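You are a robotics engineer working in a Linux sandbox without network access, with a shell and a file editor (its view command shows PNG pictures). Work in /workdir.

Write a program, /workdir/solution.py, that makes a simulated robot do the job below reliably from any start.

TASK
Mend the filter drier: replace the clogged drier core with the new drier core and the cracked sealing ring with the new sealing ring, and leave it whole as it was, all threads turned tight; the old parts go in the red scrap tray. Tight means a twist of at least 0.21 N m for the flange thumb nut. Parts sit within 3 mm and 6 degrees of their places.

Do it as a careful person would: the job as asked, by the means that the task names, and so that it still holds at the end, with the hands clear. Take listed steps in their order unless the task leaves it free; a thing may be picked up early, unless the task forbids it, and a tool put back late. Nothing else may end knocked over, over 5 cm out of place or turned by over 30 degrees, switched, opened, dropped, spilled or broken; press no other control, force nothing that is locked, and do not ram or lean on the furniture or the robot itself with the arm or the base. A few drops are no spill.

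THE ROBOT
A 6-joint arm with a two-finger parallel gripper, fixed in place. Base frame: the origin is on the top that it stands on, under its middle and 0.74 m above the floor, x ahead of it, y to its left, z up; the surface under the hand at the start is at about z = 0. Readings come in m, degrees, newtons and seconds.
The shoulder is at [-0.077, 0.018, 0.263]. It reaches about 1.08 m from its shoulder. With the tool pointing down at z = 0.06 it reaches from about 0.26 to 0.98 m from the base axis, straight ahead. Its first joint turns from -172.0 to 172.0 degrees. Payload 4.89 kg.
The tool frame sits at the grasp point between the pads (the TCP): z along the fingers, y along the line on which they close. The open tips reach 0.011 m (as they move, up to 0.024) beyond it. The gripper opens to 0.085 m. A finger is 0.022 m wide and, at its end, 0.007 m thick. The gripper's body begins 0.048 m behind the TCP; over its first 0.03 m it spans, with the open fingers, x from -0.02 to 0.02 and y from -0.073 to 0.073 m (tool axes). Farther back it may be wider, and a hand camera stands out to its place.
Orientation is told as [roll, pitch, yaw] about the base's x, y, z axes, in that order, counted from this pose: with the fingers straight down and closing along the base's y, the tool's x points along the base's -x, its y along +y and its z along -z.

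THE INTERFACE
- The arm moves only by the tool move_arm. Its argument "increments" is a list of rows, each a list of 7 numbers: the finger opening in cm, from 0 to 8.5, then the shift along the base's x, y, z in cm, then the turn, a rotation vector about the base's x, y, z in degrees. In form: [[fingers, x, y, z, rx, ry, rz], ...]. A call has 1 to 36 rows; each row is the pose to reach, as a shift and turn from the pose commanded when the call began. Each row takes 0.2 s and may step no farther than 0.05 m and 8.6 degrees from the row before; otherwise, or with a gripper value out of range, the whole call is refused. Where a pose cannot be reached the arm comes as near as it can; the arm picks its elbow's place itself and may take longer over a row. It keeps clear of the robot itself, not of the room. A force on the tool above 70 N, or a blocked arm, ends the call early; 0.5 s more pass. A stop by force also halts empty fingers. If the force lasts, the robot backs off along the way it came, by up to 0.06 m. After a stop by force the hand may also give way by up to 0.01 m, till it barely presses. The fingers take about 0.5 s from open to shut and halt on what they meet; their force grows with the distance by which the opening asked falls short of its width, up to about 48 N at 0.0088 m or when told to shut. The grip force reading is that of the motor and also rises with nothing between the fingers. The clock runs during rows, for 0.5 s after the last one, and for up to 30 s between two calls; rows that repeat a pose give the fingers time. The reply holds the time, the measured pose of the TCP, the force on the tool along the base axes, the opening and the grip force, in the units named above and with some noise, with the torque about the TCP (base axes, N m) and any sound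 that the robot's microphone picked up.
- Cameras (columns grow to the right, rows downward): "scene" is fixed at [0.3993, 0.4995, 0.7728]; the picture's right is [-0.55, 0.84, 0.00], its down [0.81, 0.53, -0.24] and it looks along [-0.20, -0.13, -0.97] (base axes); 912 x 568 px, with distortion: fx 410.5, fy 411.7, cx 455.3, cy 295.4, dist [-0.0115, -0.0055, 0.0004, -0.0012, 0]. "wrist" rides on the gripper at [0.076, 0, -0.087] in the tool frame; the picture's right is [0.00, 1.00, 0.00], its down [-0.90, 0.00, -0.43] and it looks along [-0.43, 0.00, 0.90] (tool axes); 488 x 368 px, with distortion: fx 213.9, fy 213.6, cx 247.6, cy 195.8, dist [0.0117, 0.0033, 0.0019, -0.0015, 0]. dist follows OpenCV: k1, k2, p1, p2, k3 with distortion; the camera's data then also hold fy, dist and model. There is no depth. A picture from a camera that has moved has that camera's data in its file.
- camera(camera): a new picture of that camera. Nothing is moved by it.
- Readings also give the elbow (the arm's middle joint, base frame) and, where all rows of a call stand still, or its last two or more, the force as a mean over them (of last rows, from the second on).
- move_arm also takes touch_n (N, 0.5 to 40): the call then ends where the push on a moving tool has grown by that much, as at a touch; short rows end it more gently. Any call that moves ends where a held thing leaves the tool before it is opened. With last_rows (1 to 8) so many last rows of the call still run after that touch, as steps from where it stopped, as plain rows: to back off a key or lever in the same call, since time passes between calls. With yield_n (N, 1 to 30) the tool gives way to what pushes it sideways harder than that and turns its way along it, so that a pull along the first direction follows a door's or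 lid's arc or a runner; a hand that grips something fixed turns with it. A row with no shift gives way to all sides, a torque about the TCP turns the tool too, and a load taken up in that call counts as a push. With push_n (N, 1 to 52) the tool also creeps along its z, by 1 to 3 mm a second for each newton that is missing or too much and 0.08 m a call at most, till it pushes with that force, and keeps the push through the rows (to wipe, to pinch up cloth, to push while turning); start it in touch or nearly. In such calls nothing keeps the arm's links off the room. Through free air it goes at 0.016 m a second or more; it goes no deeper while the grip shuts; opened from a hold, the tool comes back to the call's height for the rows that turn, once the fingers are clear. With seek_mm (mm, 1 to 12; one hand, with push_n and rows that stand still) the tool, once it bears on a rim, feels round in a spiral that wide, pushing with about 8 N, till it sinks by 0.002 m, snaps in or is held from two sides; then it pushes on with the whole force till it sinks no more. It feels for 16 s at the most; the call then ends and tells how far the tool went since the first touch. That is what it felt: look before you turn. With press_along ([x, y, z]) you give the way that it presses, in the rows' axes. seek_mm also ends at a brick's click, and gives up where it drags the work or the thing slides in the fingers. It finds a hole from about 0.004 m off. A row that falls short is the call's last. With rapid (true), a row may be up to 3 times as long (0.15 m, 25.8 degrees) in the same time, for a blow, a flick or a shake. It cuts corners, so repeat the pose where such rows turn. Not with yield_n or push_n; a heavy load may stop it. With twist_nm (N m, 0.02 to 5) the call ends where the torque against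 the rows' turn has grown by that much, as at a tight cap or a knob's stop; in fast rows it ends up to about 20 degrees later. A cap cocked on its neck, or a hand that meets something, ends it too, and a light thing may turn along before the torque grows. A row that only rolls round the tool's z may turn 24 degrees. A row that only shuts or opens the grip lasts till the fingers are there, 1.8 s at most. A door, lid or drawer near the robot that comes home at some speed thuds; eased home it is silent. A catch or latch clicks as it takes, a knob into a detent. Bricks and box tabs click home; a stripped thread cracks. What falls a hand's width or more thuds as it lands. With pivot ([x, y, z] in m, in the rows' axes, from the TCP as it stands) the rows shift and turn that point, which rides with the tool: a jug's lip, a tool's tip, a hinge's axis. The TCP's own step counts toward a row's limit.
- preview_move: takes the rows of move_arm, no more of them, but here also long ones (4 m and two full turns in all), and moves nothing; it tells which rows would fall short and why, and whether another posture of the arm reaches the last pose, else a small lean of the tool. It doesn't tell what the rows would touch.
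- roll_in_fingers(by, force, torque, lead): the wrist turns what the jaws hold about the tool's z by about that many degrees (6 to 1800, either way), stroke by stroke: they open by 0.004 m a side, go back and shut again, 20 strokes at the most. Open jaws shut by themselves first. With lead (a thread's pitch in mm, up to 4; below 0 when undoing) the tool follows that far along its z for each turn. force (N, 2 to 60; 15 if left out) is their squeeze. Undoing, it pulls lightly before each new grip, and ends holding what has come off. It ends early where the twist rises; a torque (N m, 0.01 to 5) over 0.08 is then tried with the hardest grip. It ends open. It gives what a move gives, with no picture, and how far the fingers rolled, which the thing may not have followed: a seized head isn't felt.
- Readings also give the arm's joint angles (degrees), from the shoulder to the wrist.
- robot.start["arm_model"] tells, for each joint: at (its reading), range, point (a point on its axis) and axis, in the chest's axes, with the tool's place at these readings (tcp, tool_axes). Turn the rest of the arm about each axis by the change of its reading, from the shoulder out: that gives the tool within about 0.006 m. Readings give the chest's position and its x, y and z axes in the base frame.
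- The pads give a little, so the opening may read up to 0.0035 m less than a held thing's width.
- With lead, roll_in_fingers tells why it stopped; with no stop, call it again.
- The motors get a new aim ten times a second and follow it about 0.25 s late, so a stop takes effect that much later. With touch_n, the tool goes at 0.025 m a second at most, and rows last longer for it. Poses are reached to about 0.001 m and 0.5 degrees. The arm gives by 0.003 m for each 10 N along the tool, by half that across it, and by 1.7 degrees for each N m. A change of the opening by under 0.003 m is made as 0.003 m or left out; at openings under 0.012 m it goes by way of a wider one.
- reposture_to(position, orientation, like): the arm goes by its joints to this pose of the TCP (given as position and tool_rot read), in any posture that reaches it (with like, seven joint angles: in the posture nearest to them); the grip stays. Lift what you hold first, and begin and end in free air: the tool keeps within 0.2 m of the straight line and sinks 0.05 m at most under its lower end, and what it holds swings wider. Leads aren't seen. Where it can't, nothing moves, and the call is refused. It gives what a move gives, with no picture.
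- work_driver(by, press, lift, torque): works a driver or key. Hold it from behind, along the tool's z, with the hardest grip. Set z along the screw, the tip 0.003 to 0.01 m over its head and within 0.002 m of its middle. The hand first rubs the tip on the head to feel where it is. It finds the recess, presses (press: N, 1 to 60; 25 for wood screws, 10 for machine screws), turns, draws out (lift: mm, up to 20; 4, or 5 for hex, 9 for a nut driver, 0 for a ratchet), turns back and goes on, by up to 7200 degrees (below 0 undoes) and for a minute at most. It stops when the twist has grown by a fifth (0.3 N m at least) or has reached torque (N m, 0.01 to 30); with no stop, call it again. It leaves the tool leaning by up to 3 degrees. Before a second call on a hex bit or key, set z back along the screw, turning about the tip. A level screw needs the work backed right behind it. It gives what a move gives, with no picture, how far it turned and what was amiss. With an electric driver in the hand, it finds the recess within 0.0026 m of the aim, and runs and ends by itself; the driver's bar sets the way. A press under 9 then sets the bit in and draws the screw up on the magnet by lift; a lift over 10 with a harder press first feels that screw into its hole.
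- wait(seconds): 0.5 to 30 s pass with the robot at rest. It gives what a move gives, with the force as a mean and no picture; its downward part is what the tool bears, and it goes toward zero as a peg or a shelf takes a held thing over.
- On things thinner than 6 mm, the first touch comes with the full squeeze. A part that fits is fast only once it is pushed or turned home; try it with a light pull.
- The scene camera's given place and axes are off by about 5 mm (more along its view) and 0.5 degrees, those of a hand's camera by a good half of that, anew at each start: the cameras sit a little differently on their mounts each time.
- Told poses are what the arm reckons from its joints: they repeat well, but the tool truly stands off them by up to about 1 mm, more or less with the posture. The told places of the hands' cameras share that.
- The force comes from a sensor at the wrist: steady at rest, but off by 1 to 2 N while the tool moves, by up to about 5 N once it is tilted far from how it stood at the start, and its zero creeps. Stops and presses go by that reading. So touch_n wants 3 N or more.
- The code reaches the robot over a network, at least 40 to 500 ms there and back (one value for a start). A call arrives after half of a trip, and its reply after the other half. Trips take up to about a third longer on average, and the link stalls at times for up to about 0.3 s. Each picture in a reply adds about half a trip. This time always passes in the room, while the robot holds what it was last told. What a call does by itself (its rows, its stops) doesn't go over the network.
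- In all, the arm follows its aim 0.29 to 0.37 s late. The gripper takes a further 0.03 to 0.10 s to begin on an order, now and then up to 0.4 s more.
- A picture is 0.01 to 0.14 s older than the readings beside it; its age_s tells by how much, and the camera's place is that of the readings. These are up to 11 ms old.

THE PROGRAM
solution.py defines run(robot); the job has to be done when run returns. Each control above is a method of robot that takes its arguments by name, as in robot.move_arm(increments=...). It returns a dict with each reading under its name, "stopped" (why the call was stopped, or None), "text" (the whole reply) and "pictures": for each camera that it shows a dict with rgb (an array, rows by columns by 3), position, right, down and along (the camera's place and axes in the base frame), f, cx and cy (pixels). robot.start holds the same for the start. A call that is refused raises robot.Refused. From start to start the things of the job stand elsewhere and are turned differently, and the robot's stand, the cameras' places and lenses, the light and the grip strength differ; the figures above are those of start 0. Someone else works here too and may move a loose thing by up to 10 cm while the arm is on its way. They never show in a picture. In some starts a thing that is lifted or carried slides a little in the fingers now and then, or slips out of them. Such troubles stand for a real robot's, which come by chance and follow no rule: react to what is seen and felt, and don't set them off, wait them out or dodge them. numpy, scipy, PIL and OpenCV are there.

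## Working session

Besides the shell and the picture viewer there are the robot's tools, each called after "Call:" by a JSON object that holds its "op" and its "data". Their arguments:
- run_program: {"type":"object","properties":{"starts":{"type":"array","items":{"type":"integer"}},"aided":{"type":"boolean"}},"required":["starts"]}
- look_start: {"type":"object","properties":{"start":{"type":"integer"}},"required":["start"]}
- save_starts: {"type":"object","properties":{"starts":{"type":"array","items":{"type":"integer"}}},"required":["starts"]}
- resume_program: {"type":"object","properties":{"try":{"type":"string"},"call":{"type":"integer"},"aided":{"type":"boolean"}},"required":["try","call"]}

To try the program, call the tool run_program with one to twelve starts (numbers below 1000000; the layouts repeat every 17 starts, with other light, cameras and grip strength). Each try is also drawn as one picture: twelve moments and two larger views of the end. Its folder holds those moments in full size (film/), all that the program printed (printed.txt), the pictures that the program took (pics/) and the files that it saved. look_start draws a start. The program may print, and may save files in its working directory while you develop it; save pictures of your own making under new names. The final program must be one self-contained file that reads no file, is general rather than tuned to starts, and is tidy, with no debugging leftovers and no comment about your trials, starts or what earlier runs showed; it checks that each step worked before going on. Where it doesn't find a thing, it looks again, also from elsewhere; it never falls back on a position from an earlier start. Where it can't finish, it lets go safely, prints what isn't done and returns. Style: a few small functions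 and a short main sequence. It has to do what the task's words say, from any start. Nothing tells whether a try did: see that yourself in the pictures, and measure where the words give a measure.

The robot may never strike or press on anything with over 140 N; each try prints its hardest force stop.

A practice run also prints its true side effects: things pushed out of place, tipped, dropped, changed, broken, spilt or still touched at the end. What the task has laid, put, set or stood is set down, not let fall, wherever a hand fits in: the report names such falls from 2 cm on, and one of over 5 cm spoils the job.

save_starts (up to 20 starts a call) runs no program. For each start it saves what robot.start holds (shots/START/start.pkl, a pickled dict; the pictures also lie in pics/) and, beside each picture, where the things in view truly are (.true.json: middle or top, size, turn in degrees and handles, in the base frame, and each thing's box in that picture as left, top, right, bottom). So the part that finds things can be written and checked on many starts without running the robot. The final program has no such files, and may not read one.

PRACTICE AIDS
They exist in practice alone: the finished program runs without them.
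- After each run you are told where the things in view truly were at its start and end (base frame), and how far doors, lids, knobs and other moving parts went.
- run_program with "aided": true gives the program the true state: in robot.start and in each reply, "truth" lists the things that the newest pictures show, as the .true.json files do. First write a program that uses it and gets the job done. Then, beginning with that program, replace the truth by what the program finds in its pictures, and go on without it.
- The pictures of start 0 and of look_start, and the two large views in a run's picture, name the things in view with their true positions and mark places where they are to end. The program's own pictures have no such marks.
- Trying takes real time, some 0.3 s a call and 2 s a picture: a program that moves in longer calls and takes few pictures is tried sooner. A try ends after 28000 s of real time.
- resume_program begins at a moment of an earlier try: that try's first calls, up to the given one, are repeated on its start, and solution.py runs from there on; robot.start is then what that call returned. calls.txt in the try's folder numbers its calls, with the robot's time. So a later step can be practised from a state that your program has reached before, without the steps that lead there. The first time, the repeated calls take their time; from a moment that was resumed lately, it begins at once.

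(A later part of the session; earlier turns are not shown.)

```bash
cd /workdir && cat dev/spy.py && cat dev/build.sh && wc -l src/*.py && ls dev
```

```text
# ======== development harness
import builtins, pickle, sys, traceback
_log=open('log.txt','w')
def log(*a): builtins.print(*a,file=_log,flush=True)
def print(*a): builtins.print(*a); log('>>>',*a)
def _stack():
    f=sys._getframe(2); n=[]
    while f:
        c=f.f_code.co_name
        if c=='run': break
        if c not in('send','reach','carry_out','_run','look','look_from','<listcomp>','<genexpr>','<lambda>'): n.append(c)
        f=f.f_back
    return n[::-1]
class Spy:
    def __init__(s,robot): s.r=robot; s.start=robot.start; s.Refused=robot.Refused; s.n=0; s.k=0; s.state=robot.start
    def move_arm(s,**kw):
        r=s.state=s.r.move_arm(**kw); s.n+=1; p=np.array(r['position'])
        ex=[l[:90] for l in r['text'].split('\n') if l.split(':')[0] not in ('clock','position','tool_rot','contact_force','ft_torque','width','gripper_force','joint angles','elbow','chest position','chest axes',"joints allow a turn about the tool's z of",'mean force','stops so far')]
        R=Rotation.from_euler('xyz',r['tool_rot'],True).inv()
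        t=[(a['name'].split()[-1],np.round(R.apply(np.array(a['centre'])-p)*1000).astype(int).tolist(),a['tilt']) for a in r.get('truth',[]) if 'centre' in a and np.linalg.norm((np.array(a['centre'])-p)*[1,1,.6])<.036]
        log(s.n,'/'.join(_stack()),'t%.0f'%r['clock'],np.round(p*1000,1).tolist(),'%.0f'%r['tool_rot'][2],'F',np.round(r.get('mean force',r['contact_force'])).astype(int).tolist(),'Tz',r['ft_torque'][2],'w%.1f f%.0f'%(r['width']*1000,r['gripper_force']),t or '',ex or '')
        return r
    def wait(s,**kw):
        r=s.state=s.r.wait(**kw); s.n+=1; log(s.n,'wait'); return r
    def camera(s,camera):
        r=s.r.camera(camera=camera); s.n+=1; st=_stack(); tag=st[-1]
        fr=sys._getframe(1).f_locals.get('self')
        pickle.dump({'pic':dict(r['pictures'][camera]),'pos':s.state['position'],'rot':s.state['tool_rot'],'w':s.state['width'],'truth':r.get('truth'),'tag':'/'.join(st),'mount':getattr(fr,'mount',None)},open(f'p{s.n:03d}_{tag}.pkl','wb'))
        log(s.n,'SHOT','/'.join(st)); return r
_survey=survey
def survey(arm,bench,*a,**k):
    _survey(arm,bench,*a,**k)
    log('   seen',[(t.part.name,np.round(t.place*1000).astype(int).tolist(),'LIES'*t.lies) for t in bench.loose],'tray',np.round(bench.tray[0]*1000),bench.tray[1],'missing',[p.name for p in ALL_PARTS-Counter(t.part for t in bench.fixed+bench.loose)])
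_find=find_drier
def find_drier(arm):
    b=_find(arm); log('   drier',b.middle,b.yaw,arm.mount); return b
_carry=carry_out
def carry_out(arm,bench,step):
    T=lambda L:[(t.part.name,t.place.tolist(),t.yaw) for t in L]
    name=step.name
    pickle.dump(dict(n=arm.robot.n,mount=arm.mount,opening=arm.opening,middle=bench.middle,yaw=bench.yaw,fixed=T(bench.fixed),nut_places=bench.nut_places,turns=bench.turns,step=name),open('state_%03d.pk'%arm.robot.n,'wb'))
    log('=== step',name,'call',arm.robot.n); return _carry(arm,bench,step)
_run=run
def run(robot):
    try: _run(Spy(robot))
    except Exception: print('CRASH',traceback.format_exc())
def truth(arm,name,near=None):
    arm.robot.r.camera(camera='scene') if 0 else None
    c=[a for a in arm.robot.state.get('truth',[]) if a['name']==name]
    return min(c,key=lambda a:apart(a['centre'],arm.position if near is None else near)) if c else None
#!/bin/bash
cd /workdir; cat src/a_head.py src/b_see.py src/c_arm.py src/d_job.py > dev/prog.py
if [ "$1" = final ]; then cp dev/prog.py solution.py; else cat dev/prog.py dev/spy.py $@ > solution.py; fi
python3 -c "import ast;ast.parse(open('/workdir/solution.py').read())"; python3 -m pyflakes dev/prog.py 2>/dev/null; wc -l dev/prog.py
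   99 src/a_head.py
  264 src/b_see.py
  370 src/c_arm.py
  544 src/d_job.py
 1277 total
aided1.py
aided_lib.py
base.py
build.sh
check.py
crop.py
data.py
e1.py
e10.py
e11.py
e12.py
e13.py
e14.py
e15.py
e2.py
e3.py
e4.py
e5.py
e6.py
e7.py
e8.py
e9.py
fptest.py
guess.py
guess2.py
layouts.py
lf.py
lg.sh
lytest.py
lyvis.py
lyvis2.py
mkstate.py
mont.py
mounts.pkl
nutcrops.py
nuttest.py
nutup.py
p1.py
p2.py
p3.py
p4.py
p5.py
p6.py
p7.py
p8.py
pm.py
prog.py
quiet.py
resume.py
resume2.py
see.py
sheet.py
show.sh
spy.py
starts.py
state.py
sub.py
t1.py
t2.py
t3.py
t4.py
t5.py
t6.py
t7.py
t8.py
t_lean.py
t_lie.py
t_lie2.py
t_seat.py
vis.py
```

```bash
cd /workdir && cat src/a_head.py src/b_see.py
```

```text
"""Mend the filter drier: fit the new core and sealing ring, and scrap the old ones."""
from collections import Counter, namedtuple
from contextlib import suppress
from dataclasses import dataclass
from functools import partial
from itertools import combinations, product

import cv2
import numpy as np
from scipy import ndimage
from scipy.optimize import least_squares
from scipy.signal import fftconvolve
from scipy.spatial.transform import Rotation

UP = np.array([0.0, 0.0, 1.0])
BASE_AXIS = np.array([.06, 0.0, 0.0])             # where the arm's first joint stands

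# Sizes in m. seat: height of the part's foot on the drier. grip: height of the TCP over the foot.
# side: from the TCP to the part's axis. opening and squeeze: the finger openings asked round the
# part and on it. width: what a good hold reads.
Part = namedtuple("Part", "name colour radius bore height seat grip side opening squeeze width")
NUT = Part("thumb nut", "brass", .014, .0037, .016, .054, .027, 0, .040, 0, (.024, .033))
SHELL = Part("shell", "blue", .032, 0, .118, .044, .081, 0, .070, 0, (.048, .055))
NEW_CORE = Part("new core", "white", .0185, .0073, .075, .046, .056, 0, .060, 0, (.034, .043))
OLD_CORE = NEW_CORE._replace(name="clogged core", colour="black")
NEW_RING = Part("new ring", "green", .0275, .021, .008, .036, .028, .0235, .020, .006, (.0075, .015))
OLD_RING = NEW_RING._replace(name="cracked ring", colour="black")
RINGS = NEW_RING, OLD_RING
SQUASHED_RING = OLD_RING._replace(radius=.036, grip=.027, side=0, opening=.065, squeeze=.024, width=(.025, .06))
ALL_PARTS = Counter([NUT, NUT, SHELL, NEW_CORE, OLD_CORE, NEW_RING, OLD_RING])
NUT_HUB = .0085                                    # radius of the hub under a nut's wheel

# Each part as it looks lying on its side: boxes (from, to, half width) along its axis, from its foot.
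OUTLINES = {NUT: [(0, .005, NUT_HUB), (.005, .016, .014)], SHELL: [(-.002, .009, .066), (0, .108, .0255)],
            NEW_CORE: [(0, .075, .0185)], OLD_CORE: [(0, .075, .0185)]}
SIDE_COLOURS = {NUT: ["brass"], SHELL: ["blue", "white"], NEW_CORE: ["white"], OLD_CORE: ["speckled"]}
LYING_MATCH = 1.3                                  # the least fit of an outline that counts, out of 2
LEANING_MATCH = .45                                # the least fit of a leaning part, out of 1
PAD = .016                                         # from the TCP to where the pads hold a lying part
SLIDE = .015                                       # how far a carried part may slide down in the fingers

STUD_SPAN, STUD_TOP = .056, .066                   # from the drier's middle to each stud, and their height
BLOCK_TOP = .036
TRAY_SIZE, TRAY_FLOOR, TRAY_RIM = (.17, .13), .004, .03
FLANGE_EYE = .012, .0045                           # radii of the flange's round ends and of their holes
THREAD_TURNS = 6
NUT_GRIP, STROKE_OPENING = .081, .036              # the TCP's height and the fingers' opening at a seated nut
HIGH, LOW = .42, .2                                # heights of the TCP that clear the leaflet, and the drier
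TRIES = 24
TIGHT = .36                                        # N m, with a margin over what is asked


@dataclass(eq=False)
class Thing:
    """A part where it is: the place of its foot (if it lies, of its grip) and its direction."""
    part: Part
    place: np.ndarray
    yaw: float
    lies: bool = False
    tilt: float = 0.0                              # how steeply a fallen thing slopes down in its direction


class Trouble(Exception):
    """A step cannot be finished."""


class Retry(Trouble):
    """A step went wrong in a way that another try may mend."""


class Slip(Retry):
    """The part in the fingers has shifted or is gone."""


def heading(degrees):
    return np.array([np.cos(np.radians(degrees)), np.sin(np.radians(degrees)), 0.0])


def bearing(vector):
    return np.degrees(np.arctan2(vector[1], vector[0]))


def level(point, z):
    return np.array([point[0], point[1], z])


def apart(a, b):
    return np.linalg.norm(np.subtract(a, b)[..., :2], axis=-1)


def leaning(yaw, pitch):
    """The direction from the fingers to the wrist."""
    return np.sin(np.radians(pitch)) * heading(yaw) + np.cos(np.radians(pitch)) * UP


def nearest_turn(angle, to, period=360):
    return to + (angle - to + period / 2) % period - period / 2


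# ---------------------------------------------------------------- seeing

class View:
    """A picture with its camera; mount corrects the camera's told place and axes."""

    def __init__(self, picture, mount=np.zeros(6)):
        axes = np.array([picture["right"], picture["down"], picture["along"]])
        self.picture = picture
        self.rgb = np.float32(picture["rgb"])
        self.eye = picture["position"] + mount[:3] @ axes
        self.axes = Rotation.from_rotvec(mount[3:]).as_matrix() @ axes
        r, g, b = sample = self.rgb[::4, ::4].reshape(-1, 3).T
        tan = (g > 70) & (r > g) & (r < 1.4 * g) & (b < .88 * g) & (b > .6 * g)
        self.table = np.median(sample[:, tan] if tan.any() else sample, 1)

    def pixels(self, points):
        lens = self.picture
        x, y, depth = np.moveaxis((points - self.eye) @ self.axes.T, -1, 0)
        x, y = np.clip(np.array([x, y]) / np.maximum(depth, 1e-4), -2, 2)
        k1, k2, p1, p2, k3 = lens["dist"]
        r = x * x + y * y
        column = lens["f"] * (x * k + 2 * p1 * x * y + p2 * (r + 2 * x * x)) + lens["cx"]
        row = lens["fy"] * (y * k + 2 * p2 * x * y + p1 * (r + 2 * y * y)) + lens["cy"]
        return np.stack([column, row], -1)

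    def shows(self, points, margin=0):
        pixels = self.pixels(points)
        return ((pixels > margin) & (pixels + margin < self.rgb.shape[1::-1])).all(-1)


class Plan:
    """What a view shows of a level square, redrawn as if seen from straight above."""

    def __init__(self, view, middle, half, cell):
        steps = np.arange(-round(half / cell), round(half / cell) + 1) * cell
        self.cell = cell
        self.points = middle + np.stack([*np.meshgrid(steps, steps), np.zeros((len(steps),) * 2)], -1)
        self.offset = np.hypot(steps, steps[:, None])
        self.shown = view.shows(self.points)
        pixels = np.float32(view.pixels(self.points))
        self.rgb = cv2.remap(view.rgb, pixels, None, cv2.INTER_LINEAR, borderMode=cv2.BORDER_REPLICATE)
        self.table, self.eye = view.table, view.eye

    def colour(self, name):
        """The cells of one colour; pale colours are judged against the table's."""
        r, g, b = np.moveaxis(self.rgb + 10, -1, 0)
        redder, light, bluer = np.moveaxis(np.log((self.rgb + 10) / (self.table + 10)), -1, 0)
        redder, bluer = redder - light, bluer - light
        window = int(.01 / self.cell) | 1
        contrast = ndimage.minimum_filter(ndimage.morphological_gradient(light, window), window)
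        blue = (bluer - redder > .44) & (bluer > .2) & (light > -1.3)
        return self.shown & {
            "red": (r > 1.6 * g) & (b > .7 * g),
            "green": (g > 1.25 * r) & (g > 1.15 * b),
            "blue": blue,
            "table": (abs(redder) < .1) & (abs(bluer) < .1) & (light > -.7),
            "black": (light < -.55) & (abs(redder) < .3) & ~blue,
            "white": (bluer > .03) & (bluer < .35) & (redder > -.25) & (light > -.2),
            "brass": ((bluer < -.15) | (light > .35) | (g > 250)) & (abs(redder) < .3),
            "speckled": (contrast > .28) & (abs(redder) < .35) & (abs(bluer) < .25),
        }[name]

    def behind(self, values, points):
        """The values of the cells that lie in line with these points as the camera sees them."""
        corner, rays = self.points[0, 0] - self.eye, points - self.eye
        x, y, _ = np.moveaxis(rays * corner[2] / rays[..., 2:] - corner, -1, 0) / self.cell
        return ndimage.map_coordinates(values, [y, x], order=0)

    def spokes(self, radius):
        steps = np.arange(-int(radius / self.cell) - 4, int(radius / self.cell) + 5) * self.cell
        return steps + 1j * steps[:, None]

    def band(self, values, inner, outer):
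        """The mean of the values in a ring round each cell."""
        radius = abs(self.spokes(outer))
        ring = np.float32((radius >= inner) & (radius <= outer))
        return cv2.filter2D(np.float32(values), -1, ring / ring.sum())

    def roundness(self, *radii):
        """How well the edges round each cell fit circles of these radii; 1 at best."""
        smooth = cv2.GaussianBlur(self.rgb, (0, 0), 1)
        slope = (cv2.Sobel(smooth, -1, 1, 0) + 1j * cv2.Sobel(smooth, -1, 0, 1)) / (8000 * self.cell)
        strongest = ndimage.maximum_filter((abs(slope) ** 2).sum(-1), int(.004 / self.cell) | 1)
        spokes = self.spokes(max(radii))
        rings = [np.exp(-((abs(spokes) - radius) / (1.2 * self.cell)) ** 2) for radius in radii]
        kernel = np.average([ring / ring.sum() for ring in rings], 0, np.sqrt(radii))
        edges = (slope ** 2).sum(-1) / (strongest + 36)
        return fftconvolve(edges, kernel * np.exp(-2j * np.angle(spokes)), "same").real

    def outline(self, boxes, inside, round_it, step):
        """The best fit of a shape made of boxes to what should be in it and round it: score, place and direction."""
        spokes, best = self.spokes(1.2 * np.abs(boxes).max() + .01), (-1, None, 0)
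        for yaw in range(0, 360, step):
            local = spokes * np.exp(-1j * np.radians(yaw))
            gap = np.min([np.maximum.reduce([start - local.real, local.real - end, abs(local.imag) - half])
                          for start, end, half in boxes], 0)
            score = sum(cv2.filter2D(np.float32(values), -1, area / area.sum(), borderType=cv2.BORDER_CONSTANT)
                        for values, area in ((inside, gap < 0), (round_it, (gap > 0) & (gap < .008))))
            if score.max() > best[0]:
                top = self.points.reshape(-1, 3)[score.argmax()]
                near = (score > score.max() - .005) & (np.linalg.norm(self.points - top, axis=-1) < .02)
                best = score.max(), level(self.points[near].mean(0), 0), yaw
        return best

    def peaks(self, score, least, spacing=.02):
        """The places where the score peaks, the best first."""
        tops = (score == ndimage.maximum_filter(score, int(spacing / self.cell) * 2 + 1)) & (score > least)
        return self.points[tops][np.argsort(-score[tops])]

    def blobs(self, mask, least, most, gap=.01):
        """The points of each patch whose area lies in this range; narrow gaps are bridged."""
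        joined = ndimage.binary_dilation(mask, iterations=max(1, int(gap / 2 / self.cell)))
        labels = ndimage.label(joined)[0] * mask
        areas = np.bincount(labels.ravel()) * self.cell ** 2
        return [self.points[labels == i] for i in range(1, len(areas)) if least < areas[i] < most]


def circle(view, guess, radii, reach):
    """The exact middle of level circles near the guess, and how well they fit."""
    plan = Plan(view, guess, reach + max(radii) + .003, .0004)
    score = np.where(plan.offset < reach, plan.roundness(*radii), -1)
    i, j = np.unravel_index(score.argmax(), score.shape)
    top = np.s_[i - 2:i + 3, j - 2:j + 3]
    weights = np.maximum(score[top] - .85 * score[i, j], 1e-9)
    return np.average(plan.points[top].reshape(-1, 3), 0, weights.ravel()), score[i, j]


def long_axis(points):
    offsets = (points - points.mean(0)) @ [1, 1j, 0]
    return np.degrees(np.angle((offsets ** 2).sum())) / 2


def spot_driers(view):
    """Rough places of blue things of the drier's size on the table; those beside the red tray come first."""
    plan = Plan(view, .06 * UP, 1.0, .003)
    surround = plan.band(plan.colour("table"), .1, .15) / (plan.band(plan.shown, .1, .15) + .01)
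    tray = np.minimum(plan.band(plan.colour("red"), .21, .3) / .04, 1)
    fill = np.minimum(plan.band(plan.colour("blue"), 0, .06), .6)
    return plan.peaks(fill * surround * (1 + 3 * tray) * (abs(plan.offset - .62) < .28), .2, .15)


def spot_flange(view, guess):
    """The middle and direction of the pair of nuts on the flange, or None."""
    plan = Plan(view, level(guess, STUD_TOP), .15, .001)
    for a, b in combinations(plan.peaks(plan.roundness(NUT.radius), .3)[:6], 2):
        if abs(apart(a, b) - 2 * STUD_SPAN) < .006:
            return level((a + b) / 2, 0), bearing(b - a)
    return None


def calibrate(pictures, middle, yaw):
    """Fit the drier's middle and direction and the hand camera's mount to views of the two nuts."""
    def nut_top(x, side):
        return level(x, STUD_TOP) + side * STUD_SPAN * heading(x[2])

    def misfit(x):
        errors = [(View(picture, x[3:]).pixels(nut_top(x, side)) - pixel) / .3 for picture, side, pixel in seen]
        return np.concatenate(errors + [x[3:6] / .003, x[6:] / .005])

    x = np.r_[middle[:2], yaw, np.zeros(6)]
    for reach in (.016, .003):
        seen = []
        for picture in pictures:
            view = View(picture, x[3:])
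            for side in (-1, 1):
                top, score = circle(view, nut_top(x, side), (NUT.radius, NUT.bore), reach)
                if score > .2:
                    seen.append((picture, side, view.pixels(top)))
        x = least_squares(misfit, x, x_scale=[.001, .001, 1] + [.002] * 6, loss="soft_l1", f_scale=2).x
    if len(seen) < 1.5 * len(pictures) or np.median(abs(misfit(x))) > 2:
        return None
    return level(x, 0), x[2], x[3:]


def spot_tray(view, guess, reach):
    """The middle and direction of the red tray, which may be partly hidden, or None."""
    plan = Plan(view, level(guess, .7 * TRAY_RIM), reach + .11, .003)
    box = -TRAY_SIZE[0] / 2, TRAY_SIZE[0] / 2, TRAY_SIZE[1] / 2
    score, *pose = plan.outline([box], 1.0 * plan.colour("red") - plan.colour("table"), 0 * plan.shown, 5)
    return pose if score > .25 else None


def spot_lying(view, part, guess, reach, allowed):
    """The best match for a part on its side: score, where to grip it, and the direction from its foot to its top."""
    plan = Plan(view, level(guess, part.radius), reach + part.height, .001 if part is NUT else .002)
    inside = np.any([plan.colour(name) for name in SIDE_COLOURS[part]], 0)
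    boxes = np.array(OUTLINES[part]) - (part.grip - PAD) * np.array([1, 1, 0])
    return plan.outline(boxes, inside & allowed(plan.points), (plan.colour("table") | plan.colour("red")) & ~inside, 10)


def lying_model(part):
    """Groups of points on and beside a lying part, counted from its grip, each with a colour and its weight."""
    def tube(heights, radius, angles=(0, 180)):
        return np.array([(z - part.grip + PAD, *radius * heading(a)[:2]) for z in heights for a in angles])

    if part in RINGS:
        hoop = np.array([heading(a) for a in range(0, 360, 24)]) * (part.radius + part.bore) / 2
        return [(hoop, part.colour, 1), (1.6 * hoop, part.colour, -1)]
    if part is SHELL:
        label, paint, back = (.043, .055, .067), (.02, .036, .074, .09), range(20, 161, 35)
        flange = np.vstack([tube([.003], .042), tube([.003], .03, (0, 180, 270)), tube([.095], .021, [270])])
        return [(tube(label, .025, back), "white", .45), (tube(paint, .025, back), "blue", .35), (flange, "blue", .2),
                (tube(label, .033), "white", -.3), (tube(paint + (.105,), .034), "blue", -.3)]
    heights, colour = np.linspace(.004, part.height - .004, 5), SIDE_COLOURS[part][0]
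    return [(tube(heights, .014, range(0, 360, 90)), colour, 1), (tube(heights, .027), colour, -.5),
            (tube((-.01, part.height + .01), .008), colour, -.5)]


def spot_leaning(views, part, places):
    """The best match in all views for a part that leans on something over one of these places: score and pose."""
    middle, model, best = places.mean(0), lying_model(part), (-1, None, 0, 0)
    plans = [Plan(view, level(middle, .02), apart(places, middle).max() + .08 + part.height, .001) for view in views]
    masks = [{colour: plan.colour(colour) for _, colour, _ in model} for plan in plans]
    witnesses = np.maximum(sum(view.shows(places, 10) for view in views), 2)
    for tilt, yaw in product(range(5, 90, 16) if part in RINGS else range(-71, 40, 15), range(0, 360, 15)):
        pose = Rotation.from_euler("yz", [tilt, yaw], True)
        height = .004 - min(pose.apply(points)[:, 2].min() for points, _, weight in model if weight > 0)
        score = sum(weight * plan.behind(mask[colour], places[:, None] + height * UP + pose.apply(points)).mean(1)
                    for plan, mask in zip(plans, masks) for points, colour, weight in model) / witnesses
        if score.max() > best[0]:
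            best = score.max(), places[score.argmax()] + max(height - part.radius, -.005) * UP, yaw, tilt
    return best


def spot_parts(view, part, guess, reach, foot=0.0):
    """The places of upright nuts, cores or rings of one kind near the guess, the clearest first."""
    plan = Plan(view, level(guess, foot + part.height), reach + part.radius, .001)
    face = part.bore + .001, part.radius - .001
    score = plan.roundness(part.radius, part.bore) * plan.band(plan.colour(part.colour), *face)
    if part in (NUT, NEW_CORE):
        light = np.log(plan.rgb[..., 1] + 10)
        score *= np.clip((plan.band(light, *face) - plan.band(light, 0, .8 * part.bore)) / .3, 0, 1)
    tops = plan.peaks(score * (plan.offset < reach), .22)
    return [level(circle(view, top, (part.radius, part.bore), .002)[0], foot) for top in tops]


def right_way_up(view, place):
    """Seen at a slant, an upturned nut shows the edge of its hub and the wider mouth of its bore."""
    hub, mouth, bore = (circle(view, place + NUT.height * UP, [radius], .003)[1]
                        for radius in (NUT_HUB, NUT.bore + .001, NUT.bore))
    return hub + .3 * (mouth - bore) < .13


def spot_shell(view, guess, reach, allowed):
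    """The rough places of shells that stand, wholly in view, on the allowed part of the table."""
    plan = Plan(view, level(guess, SHELL.height / 2), reach + .08, .002)
    middles = [blob.mean(0) for blob in plan.blobs(plan.colour("blue") & allowed(plan.points), .002, .02, .04)]
    return [level(middle, 0) for middle in middles if view.shows(middle, 45)]


def shell_poses(view, guess):
    """The shell's exact place and direction, from the two eyes of its flange as seen from above."""
    plan = Plan(view, level(guess, .006), .08, .001)
    blob = max(plan.blobs(plan.colour("blue") & (plan.offset < .08), .002, 1), key=len, default=None)
    if blob is None:
        return []
    arm = STUD_SPAN * heading(long_axis(blob))
    (a, fit_a), (b, fit_b) = (circle(view, blob.mean(0) + side * arm, FLANGE_EYE, .012) for side in (-1, 1))
    if min(fit_a, fit_b) < .2 or abs(apart(a, b) - 2 * STUD_SPAN) > .003:
        return []
    return [(level((a + b) / 2, 0), bearing(b - a))]
```

```bash
cd /workdir && cat src/c_arm.py
```

```text
# ---------------------------------------------------------------- moving

class Arm:
    """The robot, moved to absolute poses: a place, a yaw, and a pitch about the fingers' closing line."""

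    REACH, HAND_LENGTH, CAMERA_BEHIND, SIDEWAYS, ROLL_LIMIT = .9, .16, .076, .127, 172

    def __init__(self, robot):
        self.robot, self.state = robot, robot.start
        self.opening = .085
        self.mount = np.zeros(6)
        self.load, self.side = None, 0.0      # the held part, and its offset along the closing line

    @property
    def position(self):
        return np.array(self.state["position"])

    @property
    def yaw(self):
        joints = self.state["joint angles"]
        return nearest_turn(self.state["tool_rot"][2], joints[0] - joints[-1])

    def neutral_yaw(self, place):
        """The yaw at which the wrist's last joint stands in the middle of its range at this place."""
        return bearing(place - BASE_AXIS) - np.degrees(np.arcsin(self.SIDEWAYS / apart(place, BASE_AXIS)))

    def look(self, camera="wrist"):
        picture = self.robot.camera(camera=camera)["pictures"][camera]
        return View(picture, self.mount) if camera == "wrist" else View(picture)

    @property
    def gripping(self):
        return self.state["width"] > self.opening + .001 and self.state["gripper_force"] > 8

    def holds(self, part):
        return self.gripping and part.width[0] < self.state["width"] < part.width[1]

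    def send(self, rows, **options):
        self.state = self.robot.move_arm(increments=np.array(rows, float).tolist(), **options)
        stopped = self.state["stopped"]
        if self.load and (not self.holds(self.load) or "left the tool" in (stopped or "")):
            raise Slip(f"the {self.load.name} slipped")
        return stopped

    def reach(self, to, yaw=None, pitch=0.0, step=.04, **options):
        """Head straight for a pose; returns why the move was stopped, if it was."""
        yaw = self.yaw if yaw is None else yaw
        if abs(yaw - self.yaw) > 170:
            stopped = self.reach((self.position + to) / 2, (yaw + self.yaw) / 2, pitch, step, **options)
            if stopped:
                return stopped
        start, shift = np.r_[self.state["tool_rot"][:2], self.yaw], to - self.position
        turn = [0, pitch, yaw] - start
        count = int(np.clip(np.ceil(max(np.linalg.norm(shift) / step, np.linalg.norm(turn) / 8)), 1, 36))
        share = np.arange(1, count + 1)[:, None] / count
        turns = Rotation.from_euler("xyz", start + share * turn, True) * Rotation.from_euler("xyz", start, True).inv()
        rows = np.c_[np.full(count, 100 * self.opening), 100 * share * shift, turns.as_rotvec(degrees=True)]
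        return self.send(rows, **options)

    def move(self, to, yaw=None, pitch=0.0, step=.04, slack=.006, **options):
        if self.reach(to, yaw, pitch, step, **options) or np.linalg.norm(self.position - to) > slack:
            raise Retry(f"the hand did not get to {np.round(to, 3)}")

    def can_reach(self, to, yaw):
        """Whether the arm could come down to this pose."""
        rows = [[0, *100 * (place - self.position), 0, 0, yaw - self.yaw] for place in (level(to, LOW), to)]
        return "fall short" not in self.robot.preview_move(increments=np.array(rows, float).tolist())["text"]

    def rise(self, z):
        """Go straight up to this height, or as near to it as the arm reaches."""
        if self.position[2] < z - .003:
            self.move(level(self.position, z), slack=.1)

    def settle(self, to, yaw):
        for _ in range(2):
            if np.linalg.norm((self.position - to) * [1, 1, .5]) > .0009 or abs(self.yaw - yaw) > 1:
                self.move(to, yaw)

    def feel(self, z, force=4, step=.005, pitch=0.0):
        """Go slowly up or down to this height; True if something is touched on the way."""
        return bool(self.reach(level(self.position, z), None, pitch, step, touch_n=force))

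    def insert(self, seat_z):
        """Lower the held part till the TCP is at its seat's height, feeling for the way in if need be."""
        self.feel(seat_z - .008, 3, .003)
        if self.position[2] > seat_z + .003:
            self.send([[100 * self.opening, 0, 0, 0, 0, 0, 0]] * 4, push_n=6, seek_mm=4)
        return -.006 < self.position[2] - seat_z < .005

    def fingers(self, opening):
        self.opening = opening = min(opening, .085)
        self.send([[100 * opening, 0, 0, 0, 0, 0, 0]] * 2)

    def grip(self, part, z, side=0.0, pitch=0.0, slack=.004):
        """Lower the open fingers round a part till the TCP is at this height, and take hold."""
        if self.position[2] > z + .002:
            self.feel(z, pitch=pitch)
        if self.position[2] < z + slack:
            self.fingers(part.squeeze)
        if not self.holds(part):
            raise Retry(f"the {part.name} was not gripped")
        self.load, self.side = part, side

    def release(self, opening):
        self.load = None
        self.fingers(opening)

    def strokes(self, turn, count, **options):
        """Turn a thumb nut stroke by stroke: shut, turn, open, turn back."""
        shut = [[0, 0, 0, 0, 0, 0, turn * share] for share in (0, .5, 1, 1)]
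        opened = [[100 * STROKE_OPENING, 0, 0, 0, 0, 0, turn * share] for share in (1, .5, 0, 0)]
        self.opening = STROKE_OPENING
        return self.send((shut + opened) * count, **options)

    def venture(self, to, yaw=None):
        """Go slowly through space that is not known to be free, and turn back at a touch."""
        start = self.position, self.yaw
        if self.reach(to, yaw, touch_n=8):
            self.reach(*start)
            raise Retry("something is in the way")

    def swing(self, direction, z=HIGH):
        """Rise toward this height as far as the arm reaches, then go round the base's axis to this direction."""
        start, radius = bearing(self.position - BASE_AXIS), apart(self.position, BASE_AXIS)
        z = min(z, np.sqrt(max(self.REACH ** 2 - radius ** 2, 0)))
        if z > self.position[2]:
            self.venture(level(self.position, z))
        z = self.position[2]
        for angle in np.linspace(start, direction, int(np.ceil(abs(direction - start) / 15)) + 1)[1:]:
            self.venture(level(BASE_AXIS + radius * heading(angle), z))


def spare_reach(place):
    """How far a place on the table lies inside the zone where the arm moves freely."""
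    return min(.2 - abs(apart(place, BASE_AXIS) - .61), (place - BASE_AXIS) @ heading(5))


def hand_shape(opening, load=None, side=0.0):
    """The hand and its load as upright cylinders: x, y, radius and lowest z, counted from the TCP."""
    half = opening / 2
    finger = [(x, half + .004, .004, -.024) for x in (-.008, 0, .008)]
    finger += [(0, half + .018, .016, .016), (0, half / 2 + .035, .02, .04), (0, .05, .025, .06)]
    shape = [(x, sign * y, radius, z) for x, y, radius, z in finger for sign in (1, -1)]
    shape += [(0, 0, .04, .048), (0, 0, .06, .09), (-Arm.CAMERA_BEHIND, 0, .03, .06)]
    if load:
        shape += [(x, side, radius, -load.grip - SLIDE) for x, radius, _ in part_shape(load)]
    return np.array(shape)


def part_shape(part):
    """A part as upright cylinders: offset along its yaw, radius and height."""
    if part.name == SHELL.name:
        return [(0, .026, part.height), (0, part.radius, .008), (-.05, .02, .008), (.05, .02, .008)]
    return [(0, part.radius, part.height)]


def on_its_side(part):
    """The part as the hand has to reckon with it while it lies."""
    return part._replace(name="lying " + part.name, radius=np.hypot(part.grip - PAD, np.max(OUTLINES[part], 0)[2]),
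                         height=2 * part.radius, grip=part.radius + PAD)


def as_obstacle(thing):
    return np.array([(*(thing.place + x * heading(thing.yaw))[:2], radius, thing.place[2] + top)
                     for x, radius, top in part_shape(on_its_side(thing.part) if thing.lies else thing.part)])


def lying_grips(part):
    """Ways to grip a lying part: the hand's turn from its axis, the offsets along and across that, and the span."""
    middle, give = part.height / 2 - (part.grip - PAD), min(.02, .35 * part.height)
    offsets = [0, -give, give] + [-2 * give] * (part is SHELL)
    crosswise = [(turn, along, across, np.mean(part.width))
                 for across in (0, -.004, .004) for along in offsets for turn in (0, 180)]
    endwise = [(turn, middle, shift, part.height) for shift in (0, -.007, .007) for turn in (90, -90)]
    return crosswise + endwise * (part is not SHELL)


def hand_over(arm, thing, grip):
    """The place under the TCP and the hand's yaw for this grip on a fallen thing."""
    turn, along, across, _ = grip
    neutral = arm.neutral_yaw(thing.place)
    roll = np.clip(nearest_turn(thing.yaw + turn - neutral, 0), 4 - arm.ROLL_LIMIT, arm.ROLL_LIMIT - 4)
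    return thing.place + along * leaning(thing.yaw, 90 + thing.tilt) + across * heading(thing.yaw + 90), neutral + roll


class Bench:
    """What stands where round the drier, and the ways and places that this leaves free."""

    def __init__(self, middle, yaw):
        self.middle, self.yaw = middle, yaw
        self.along, self.across = heading(yaw), heading(yaw + 90)
        self.tray = None                               # middle and direction
        self.fixed = [Thing(part, self.seat(part, side), yaw)        # known to be on the drier or in the tray
                      for part, side in ((NUT, -1), (NUT, 1), (SHELL, 0), (OLD_CORE, 0), (OLD_RING, 0))]
        self.loose = []                                # the other parts, as last seen
        self.nut_places = {side: self.seat(NUT, side) for side in (-1, 1)}      # where each was left
        self.turns = {-1: 0.0, 1: 0.0}                 # how far each nut has been undone
        self.mishaps = []                              # the hand's poses at mishaps since its last good grip

    def at(self, along, across, z=0.0):
        return self.middle + along * self.along + across * self.across + z * UP

    def seat(self, part, side=0):
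        return self.at(side * STUD_SPAN, 0, part.seat)

    def on_seat(self, part, side=0):
        """The thing of this kind that sits on or near its seat, if any."""
        things = [thing for thing in self.fixed + self.loose if thing.part is part]
        return next((thing for thing in things if apart(thing.place, self.seat(part, side)) < .02), None)

    def fitted(self, part, side=0):
        return self.on_seat(part, side) in self.fixed

    def set_aside(self, part):
        """Whether the part is far enough from the drier to leave the hand room there."""
        return all(apart(thing.place, self.middle) > .13 for thing in self.fixed + self.loose if thing.part is part)

    def scrapped(self, part):
        return any(thing.part is part and thing.place[2] == TRAY_FLOOR for thing in self.fixed)

    def follow_tray(self, pose):
        """Note where the tray is now; what was put in it has gone along."""
        for thing in self.fixed:
            if thing.place[2] == TRAY_FLOOR:
                thing.place = thing.place + pose[0] - self.tray[0]
        self.tray = pose

    def in_tray(self, place):
        middle, yaw = self.tray
        return all(abs((place - middle) @ heading(yaw + turn)) < size / 2 for turn, size in zip((0, 90), TRAY_SIZE))

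    def gripped(self, thing):
        self.fixed = [other for other in self.fixed if other is not thing]
        self.loose = [other for other in self.loose if other is not thing]
        self.mishaps = []

    def doubt(self, place, yaw):
        """How much room a grip is worth less for each time that one like it has failed."""
        return .01 * sum(np.linalg.norm((place - then) * [1, 1, .4]) < .018
                         and abs(nearest_turn(yaw - yaw_then, 0, 180)) < 25 for then, yaw_then in self.mishaps)

    def on_table(self, points):
        """Whether the points lie in the working area and off the drier."""
        along, across = (points - self.middle) @ self.along, (points - self.middle) @ self.across
        return (abs(along) < .45) & (across > -.4) & (across < .25) & ((abs(along) > .08) | (abs(across) > .045))

    def obstacles(self, skip=None):
        """Upright cylinders (x, y, radius, top) for the drier, the leaflet behind it, the tray and the parts."""
        found = [(self.at(a, 0), .036, STUD_TOP) for a in np.linspace(-.05, .05, 5)]
        found += [(self.at(side * a, 0), radius, BLOCK_TOP) for side in (-1, 1)
                  for a, radius in ((.08, .012), (.095, .009), (.107, .009), (.119, .009))]
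        found += [(self.at(a, b), .01, .008) for a in (-.072, .072) for b in (-.033, .033)]
        found += [(self.at(a, b), .04, z) for a in np.linspace(-.18, .18, 10)
                  for b, z in ((.29, .17), (.35, .26), (.41, .38))]
        if self.tray:
            middle, yaw = self.tray
            found += [(middle + .0105 * (a * heading(yaw) + b * heading(yaw + 90)), .003,
                       TRAY_RIM if abs(a) == 8 or abs(b) == 6 else TRAY_FLOOR)
                      for a in range(-8, 9) for b in range(-6, 7)]
        return np.vstack([(*place[:2], radius, top) for place, radius, top in found]
                         + [as_obstacle(thing) for thing in self.fixed + self.loose if thing is not skip])

    @staticmethod
    def gaps(shape, place, yaw, obstacles):
        """The sideways and the upward gap from each cylinder of the shape to each obstacle."""
        axes = (place + shape[:, :1] * heading(yaw) + shape[:, 1:2] * heading(yaw + 90))[:, None, :2]
        sideways = np.linalg.norm(axes - obstacles[:, :2], axis=2) - shape[:, 2:3] - obstacles[:, 2]
        return sideways, place[2] + shape[:, 3:] - obstacles[:, 3]

    def room(self, shape, place, yaw, obstacles):
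        return np.maximum(*self.gaps(shape, place, yaw, obstacles)).min()

    def clear_height(self, shape, start, start_yaw, end, end_yaw):
        """The lowest height of the TCP at which the shape gets from one pose to the other."""
        obstacles, height = self.obstacles(), 0.0
        for share in np.linspace(0, 1, 41):
            place, yaw = level(start + share * (end - start), 0), start_yaw + share * (end_yaw - start_yaw)
            sideways, upward = self.gaps(shape, place, yaw, obstacles)
            height = max(height, .012 - upward[sideways < .01].min(initial=1))
        return height

    def best_grasp(self, arm, thing, liked_yaw):
        """The TCP's place, its yaw and the part's offset for the roomiest grip near the liked yaw."""
        part, neutral, ample = thing.part, arm.neutral_yaw(thing.place), .02
        if part.name == SHELL.name:
            liked_yaw, ample = nearest_turn(thing.yaw, liked_yaw, 180), .008
        shape, obstacles = hand_shape(part.opening), self.obstacles(thing)

        def merit(grasp):
            place, yaw, _ = grasp
            room = min(self.room(shape, place, yaw, obstacles), ample)
            return room - self.doubt(place, yaw) - 3e-5 * abs(yaw - liked_yaw)

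        yaws = [yaw for yaw in liked_yaw + np.arange(-360, 361, 10) if abs(yaw - neutral) < 165]
        return max(((thing.place + part.grip * UP - side * heading(yaw + 90), yaw, side)
                    for yaw in yaws for side in (part.side, -part.side)), key=merit)

    def best_lying_grasp(self, arm, thing, grips, height):
        """Of these grips on a fallen thing, the first with room to shut, or the roomiest, with its pose and opening."""
        obstacles, choices = self.obstacles(thing), []
        for grip, play in product(grips, (.028, .01)):
            place, yaw = hand_over(arm, thing, grip)
            place[2] = max(place[2], TRAY_FLOOR * self.in_tray(place)) + height
            opening = min(grip[3] + play, .085)
            sweep = np.vstack([hand_shape(width) for width in np.linspace(0, opening, 6)])
            room = min(self.room(sweep, place, yaw, obstacles), .006)
            in_tray = [self.in_tray(place + side * (opening / 2 + .003) * heading(yaw + 90)) for side in (-1, 1)]
            if not any(in_tray) or all(in_tray) and room >= 0:
                choices.append((room - self.doubt(place, yaw), grip, place, yaw, opening))
        for _, grip, place, yaw, opening in sorted(choices, key=lambda choice: -choice[0]):
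            if arm.can_reach(place, yaw):
                return grip, place, yaw, opening
        raise Retry(f"the hand cannot get at the {thing.part.name}")

    def crowding(self, arm, thing):
        """A taller thing on the table that all but touches this one or leaves the hand no room at it, if any."""
        part, (place, yaw, side) = thing.part, self.best_grasp(arm, thing, self.yaw)
        shape = hand_shape(part.opening, part._replace(radius=part.radius + .005), side)
        taller = [other for other in self.loose if other.part.height > part.height and other.place[2] == 0]
        return next((other for other in taller if self.room(shape, place, yaw, as_obstacle(other)) < 0), None)

    def free_place(self, part, near):
        """A place on the table close by, with room for the part and for the hand round it."""
        obstacles = self.obstacles()
        size = max(abs(x) + radius for x, radius, _ in part_shape(part))
        margins = obstacles[:, 2] + size + .4 * np.clip(obstacles[:, 3], part.height, .16)

        def merit(place):
            gap = (np.linalg.norm(obstacles[:, :2] - place[:2], axis=1) - margins).min()
            return min(gap, .02, spare_reach(place)) - .05 * apart(place, near)

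        return max((self.at(a, b) for a in np.linspace(-.2, .2, 41) for b in np.linspace(-.22, .2, 43)), key=merit)

    def turning_place(self, arm):
        """A place with room for the hand and the wrist to lean far forward and back."""
        sweep = np.array([(-.09, 0, .085, 0), (0, 0, .085, 0), (.07, 0, .085, 0), (.17, 0, .07, .09),
                          (-.16, 0, .07, .09), (-.24, 0, .07, .09), (-.24, -.12, .07, .09)])
        obstacles = self.obstacles()
        places = [self.at(a, b) for a in np.linspace(-.2, .2, 21) for b in np.linspace(-.27, .17, 23)]
        return max((place for place in places if spare_reach(place) > .03 and .48 < apart(place, BASE_AXIS) < .68),
                   key=lambda place: self.room(sweep, place, arm.neutral_yaw(place), obstacles))

    def stroke_range(self, arm, side):
        """The yaws between which the hand can turn a nut, with its camera away from the shell."""
        neutral = arm.neutral_yaw(self.at(side * STUD_SPAN, 0))
        inward = nearest_turn(self.yaw + 90 + 90 * side, neutral)
        low, high = max(inward - 37, neutral - arm.ROLL_LIMIT), min(inward + 37, neutral + arm.ROLL_LIMIT)
        stroke = min(46, high - low)
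        low = np.clip(inward - stroke / 2, low, high - stroke)
        return low, low + stroke


def travel(arm, bench, to, yaw, slack=.006):
    """Go up and over, no higher than the way needs, then down to a pose, ready to stop at a touch."""
    shape = hand_shape(arm.state["width"], arm.load, arm.side)
    height = bench.clear_height(shape, arm.position, arm.yaw, to, yaw)
    arm.rise(max(height, min(to[2], LOW)))
    over = level(to, max(height, to[2], min(arm.position[2], LOW)))
    arm.move(over, yaw, step=.02 if arm.load else .04, slack=max(slack, .06))
    if np.linalg.norm(arm.position - to) > .003:
        arm.move(to, yaw, step=.005, slack=slack, touch_n=8)


def look_from(arm, bench, place, yaw):
    """A view from this pose, or from as near to it as the hand safely gets."""
    lowest = bench.clear_height(hand_shape(arm.opening), place, yaw, place, yaw)
    travel(arm, bench, level(place, max(place[2], lowest)), yaw, slack=.3)
    return arm.look()
```

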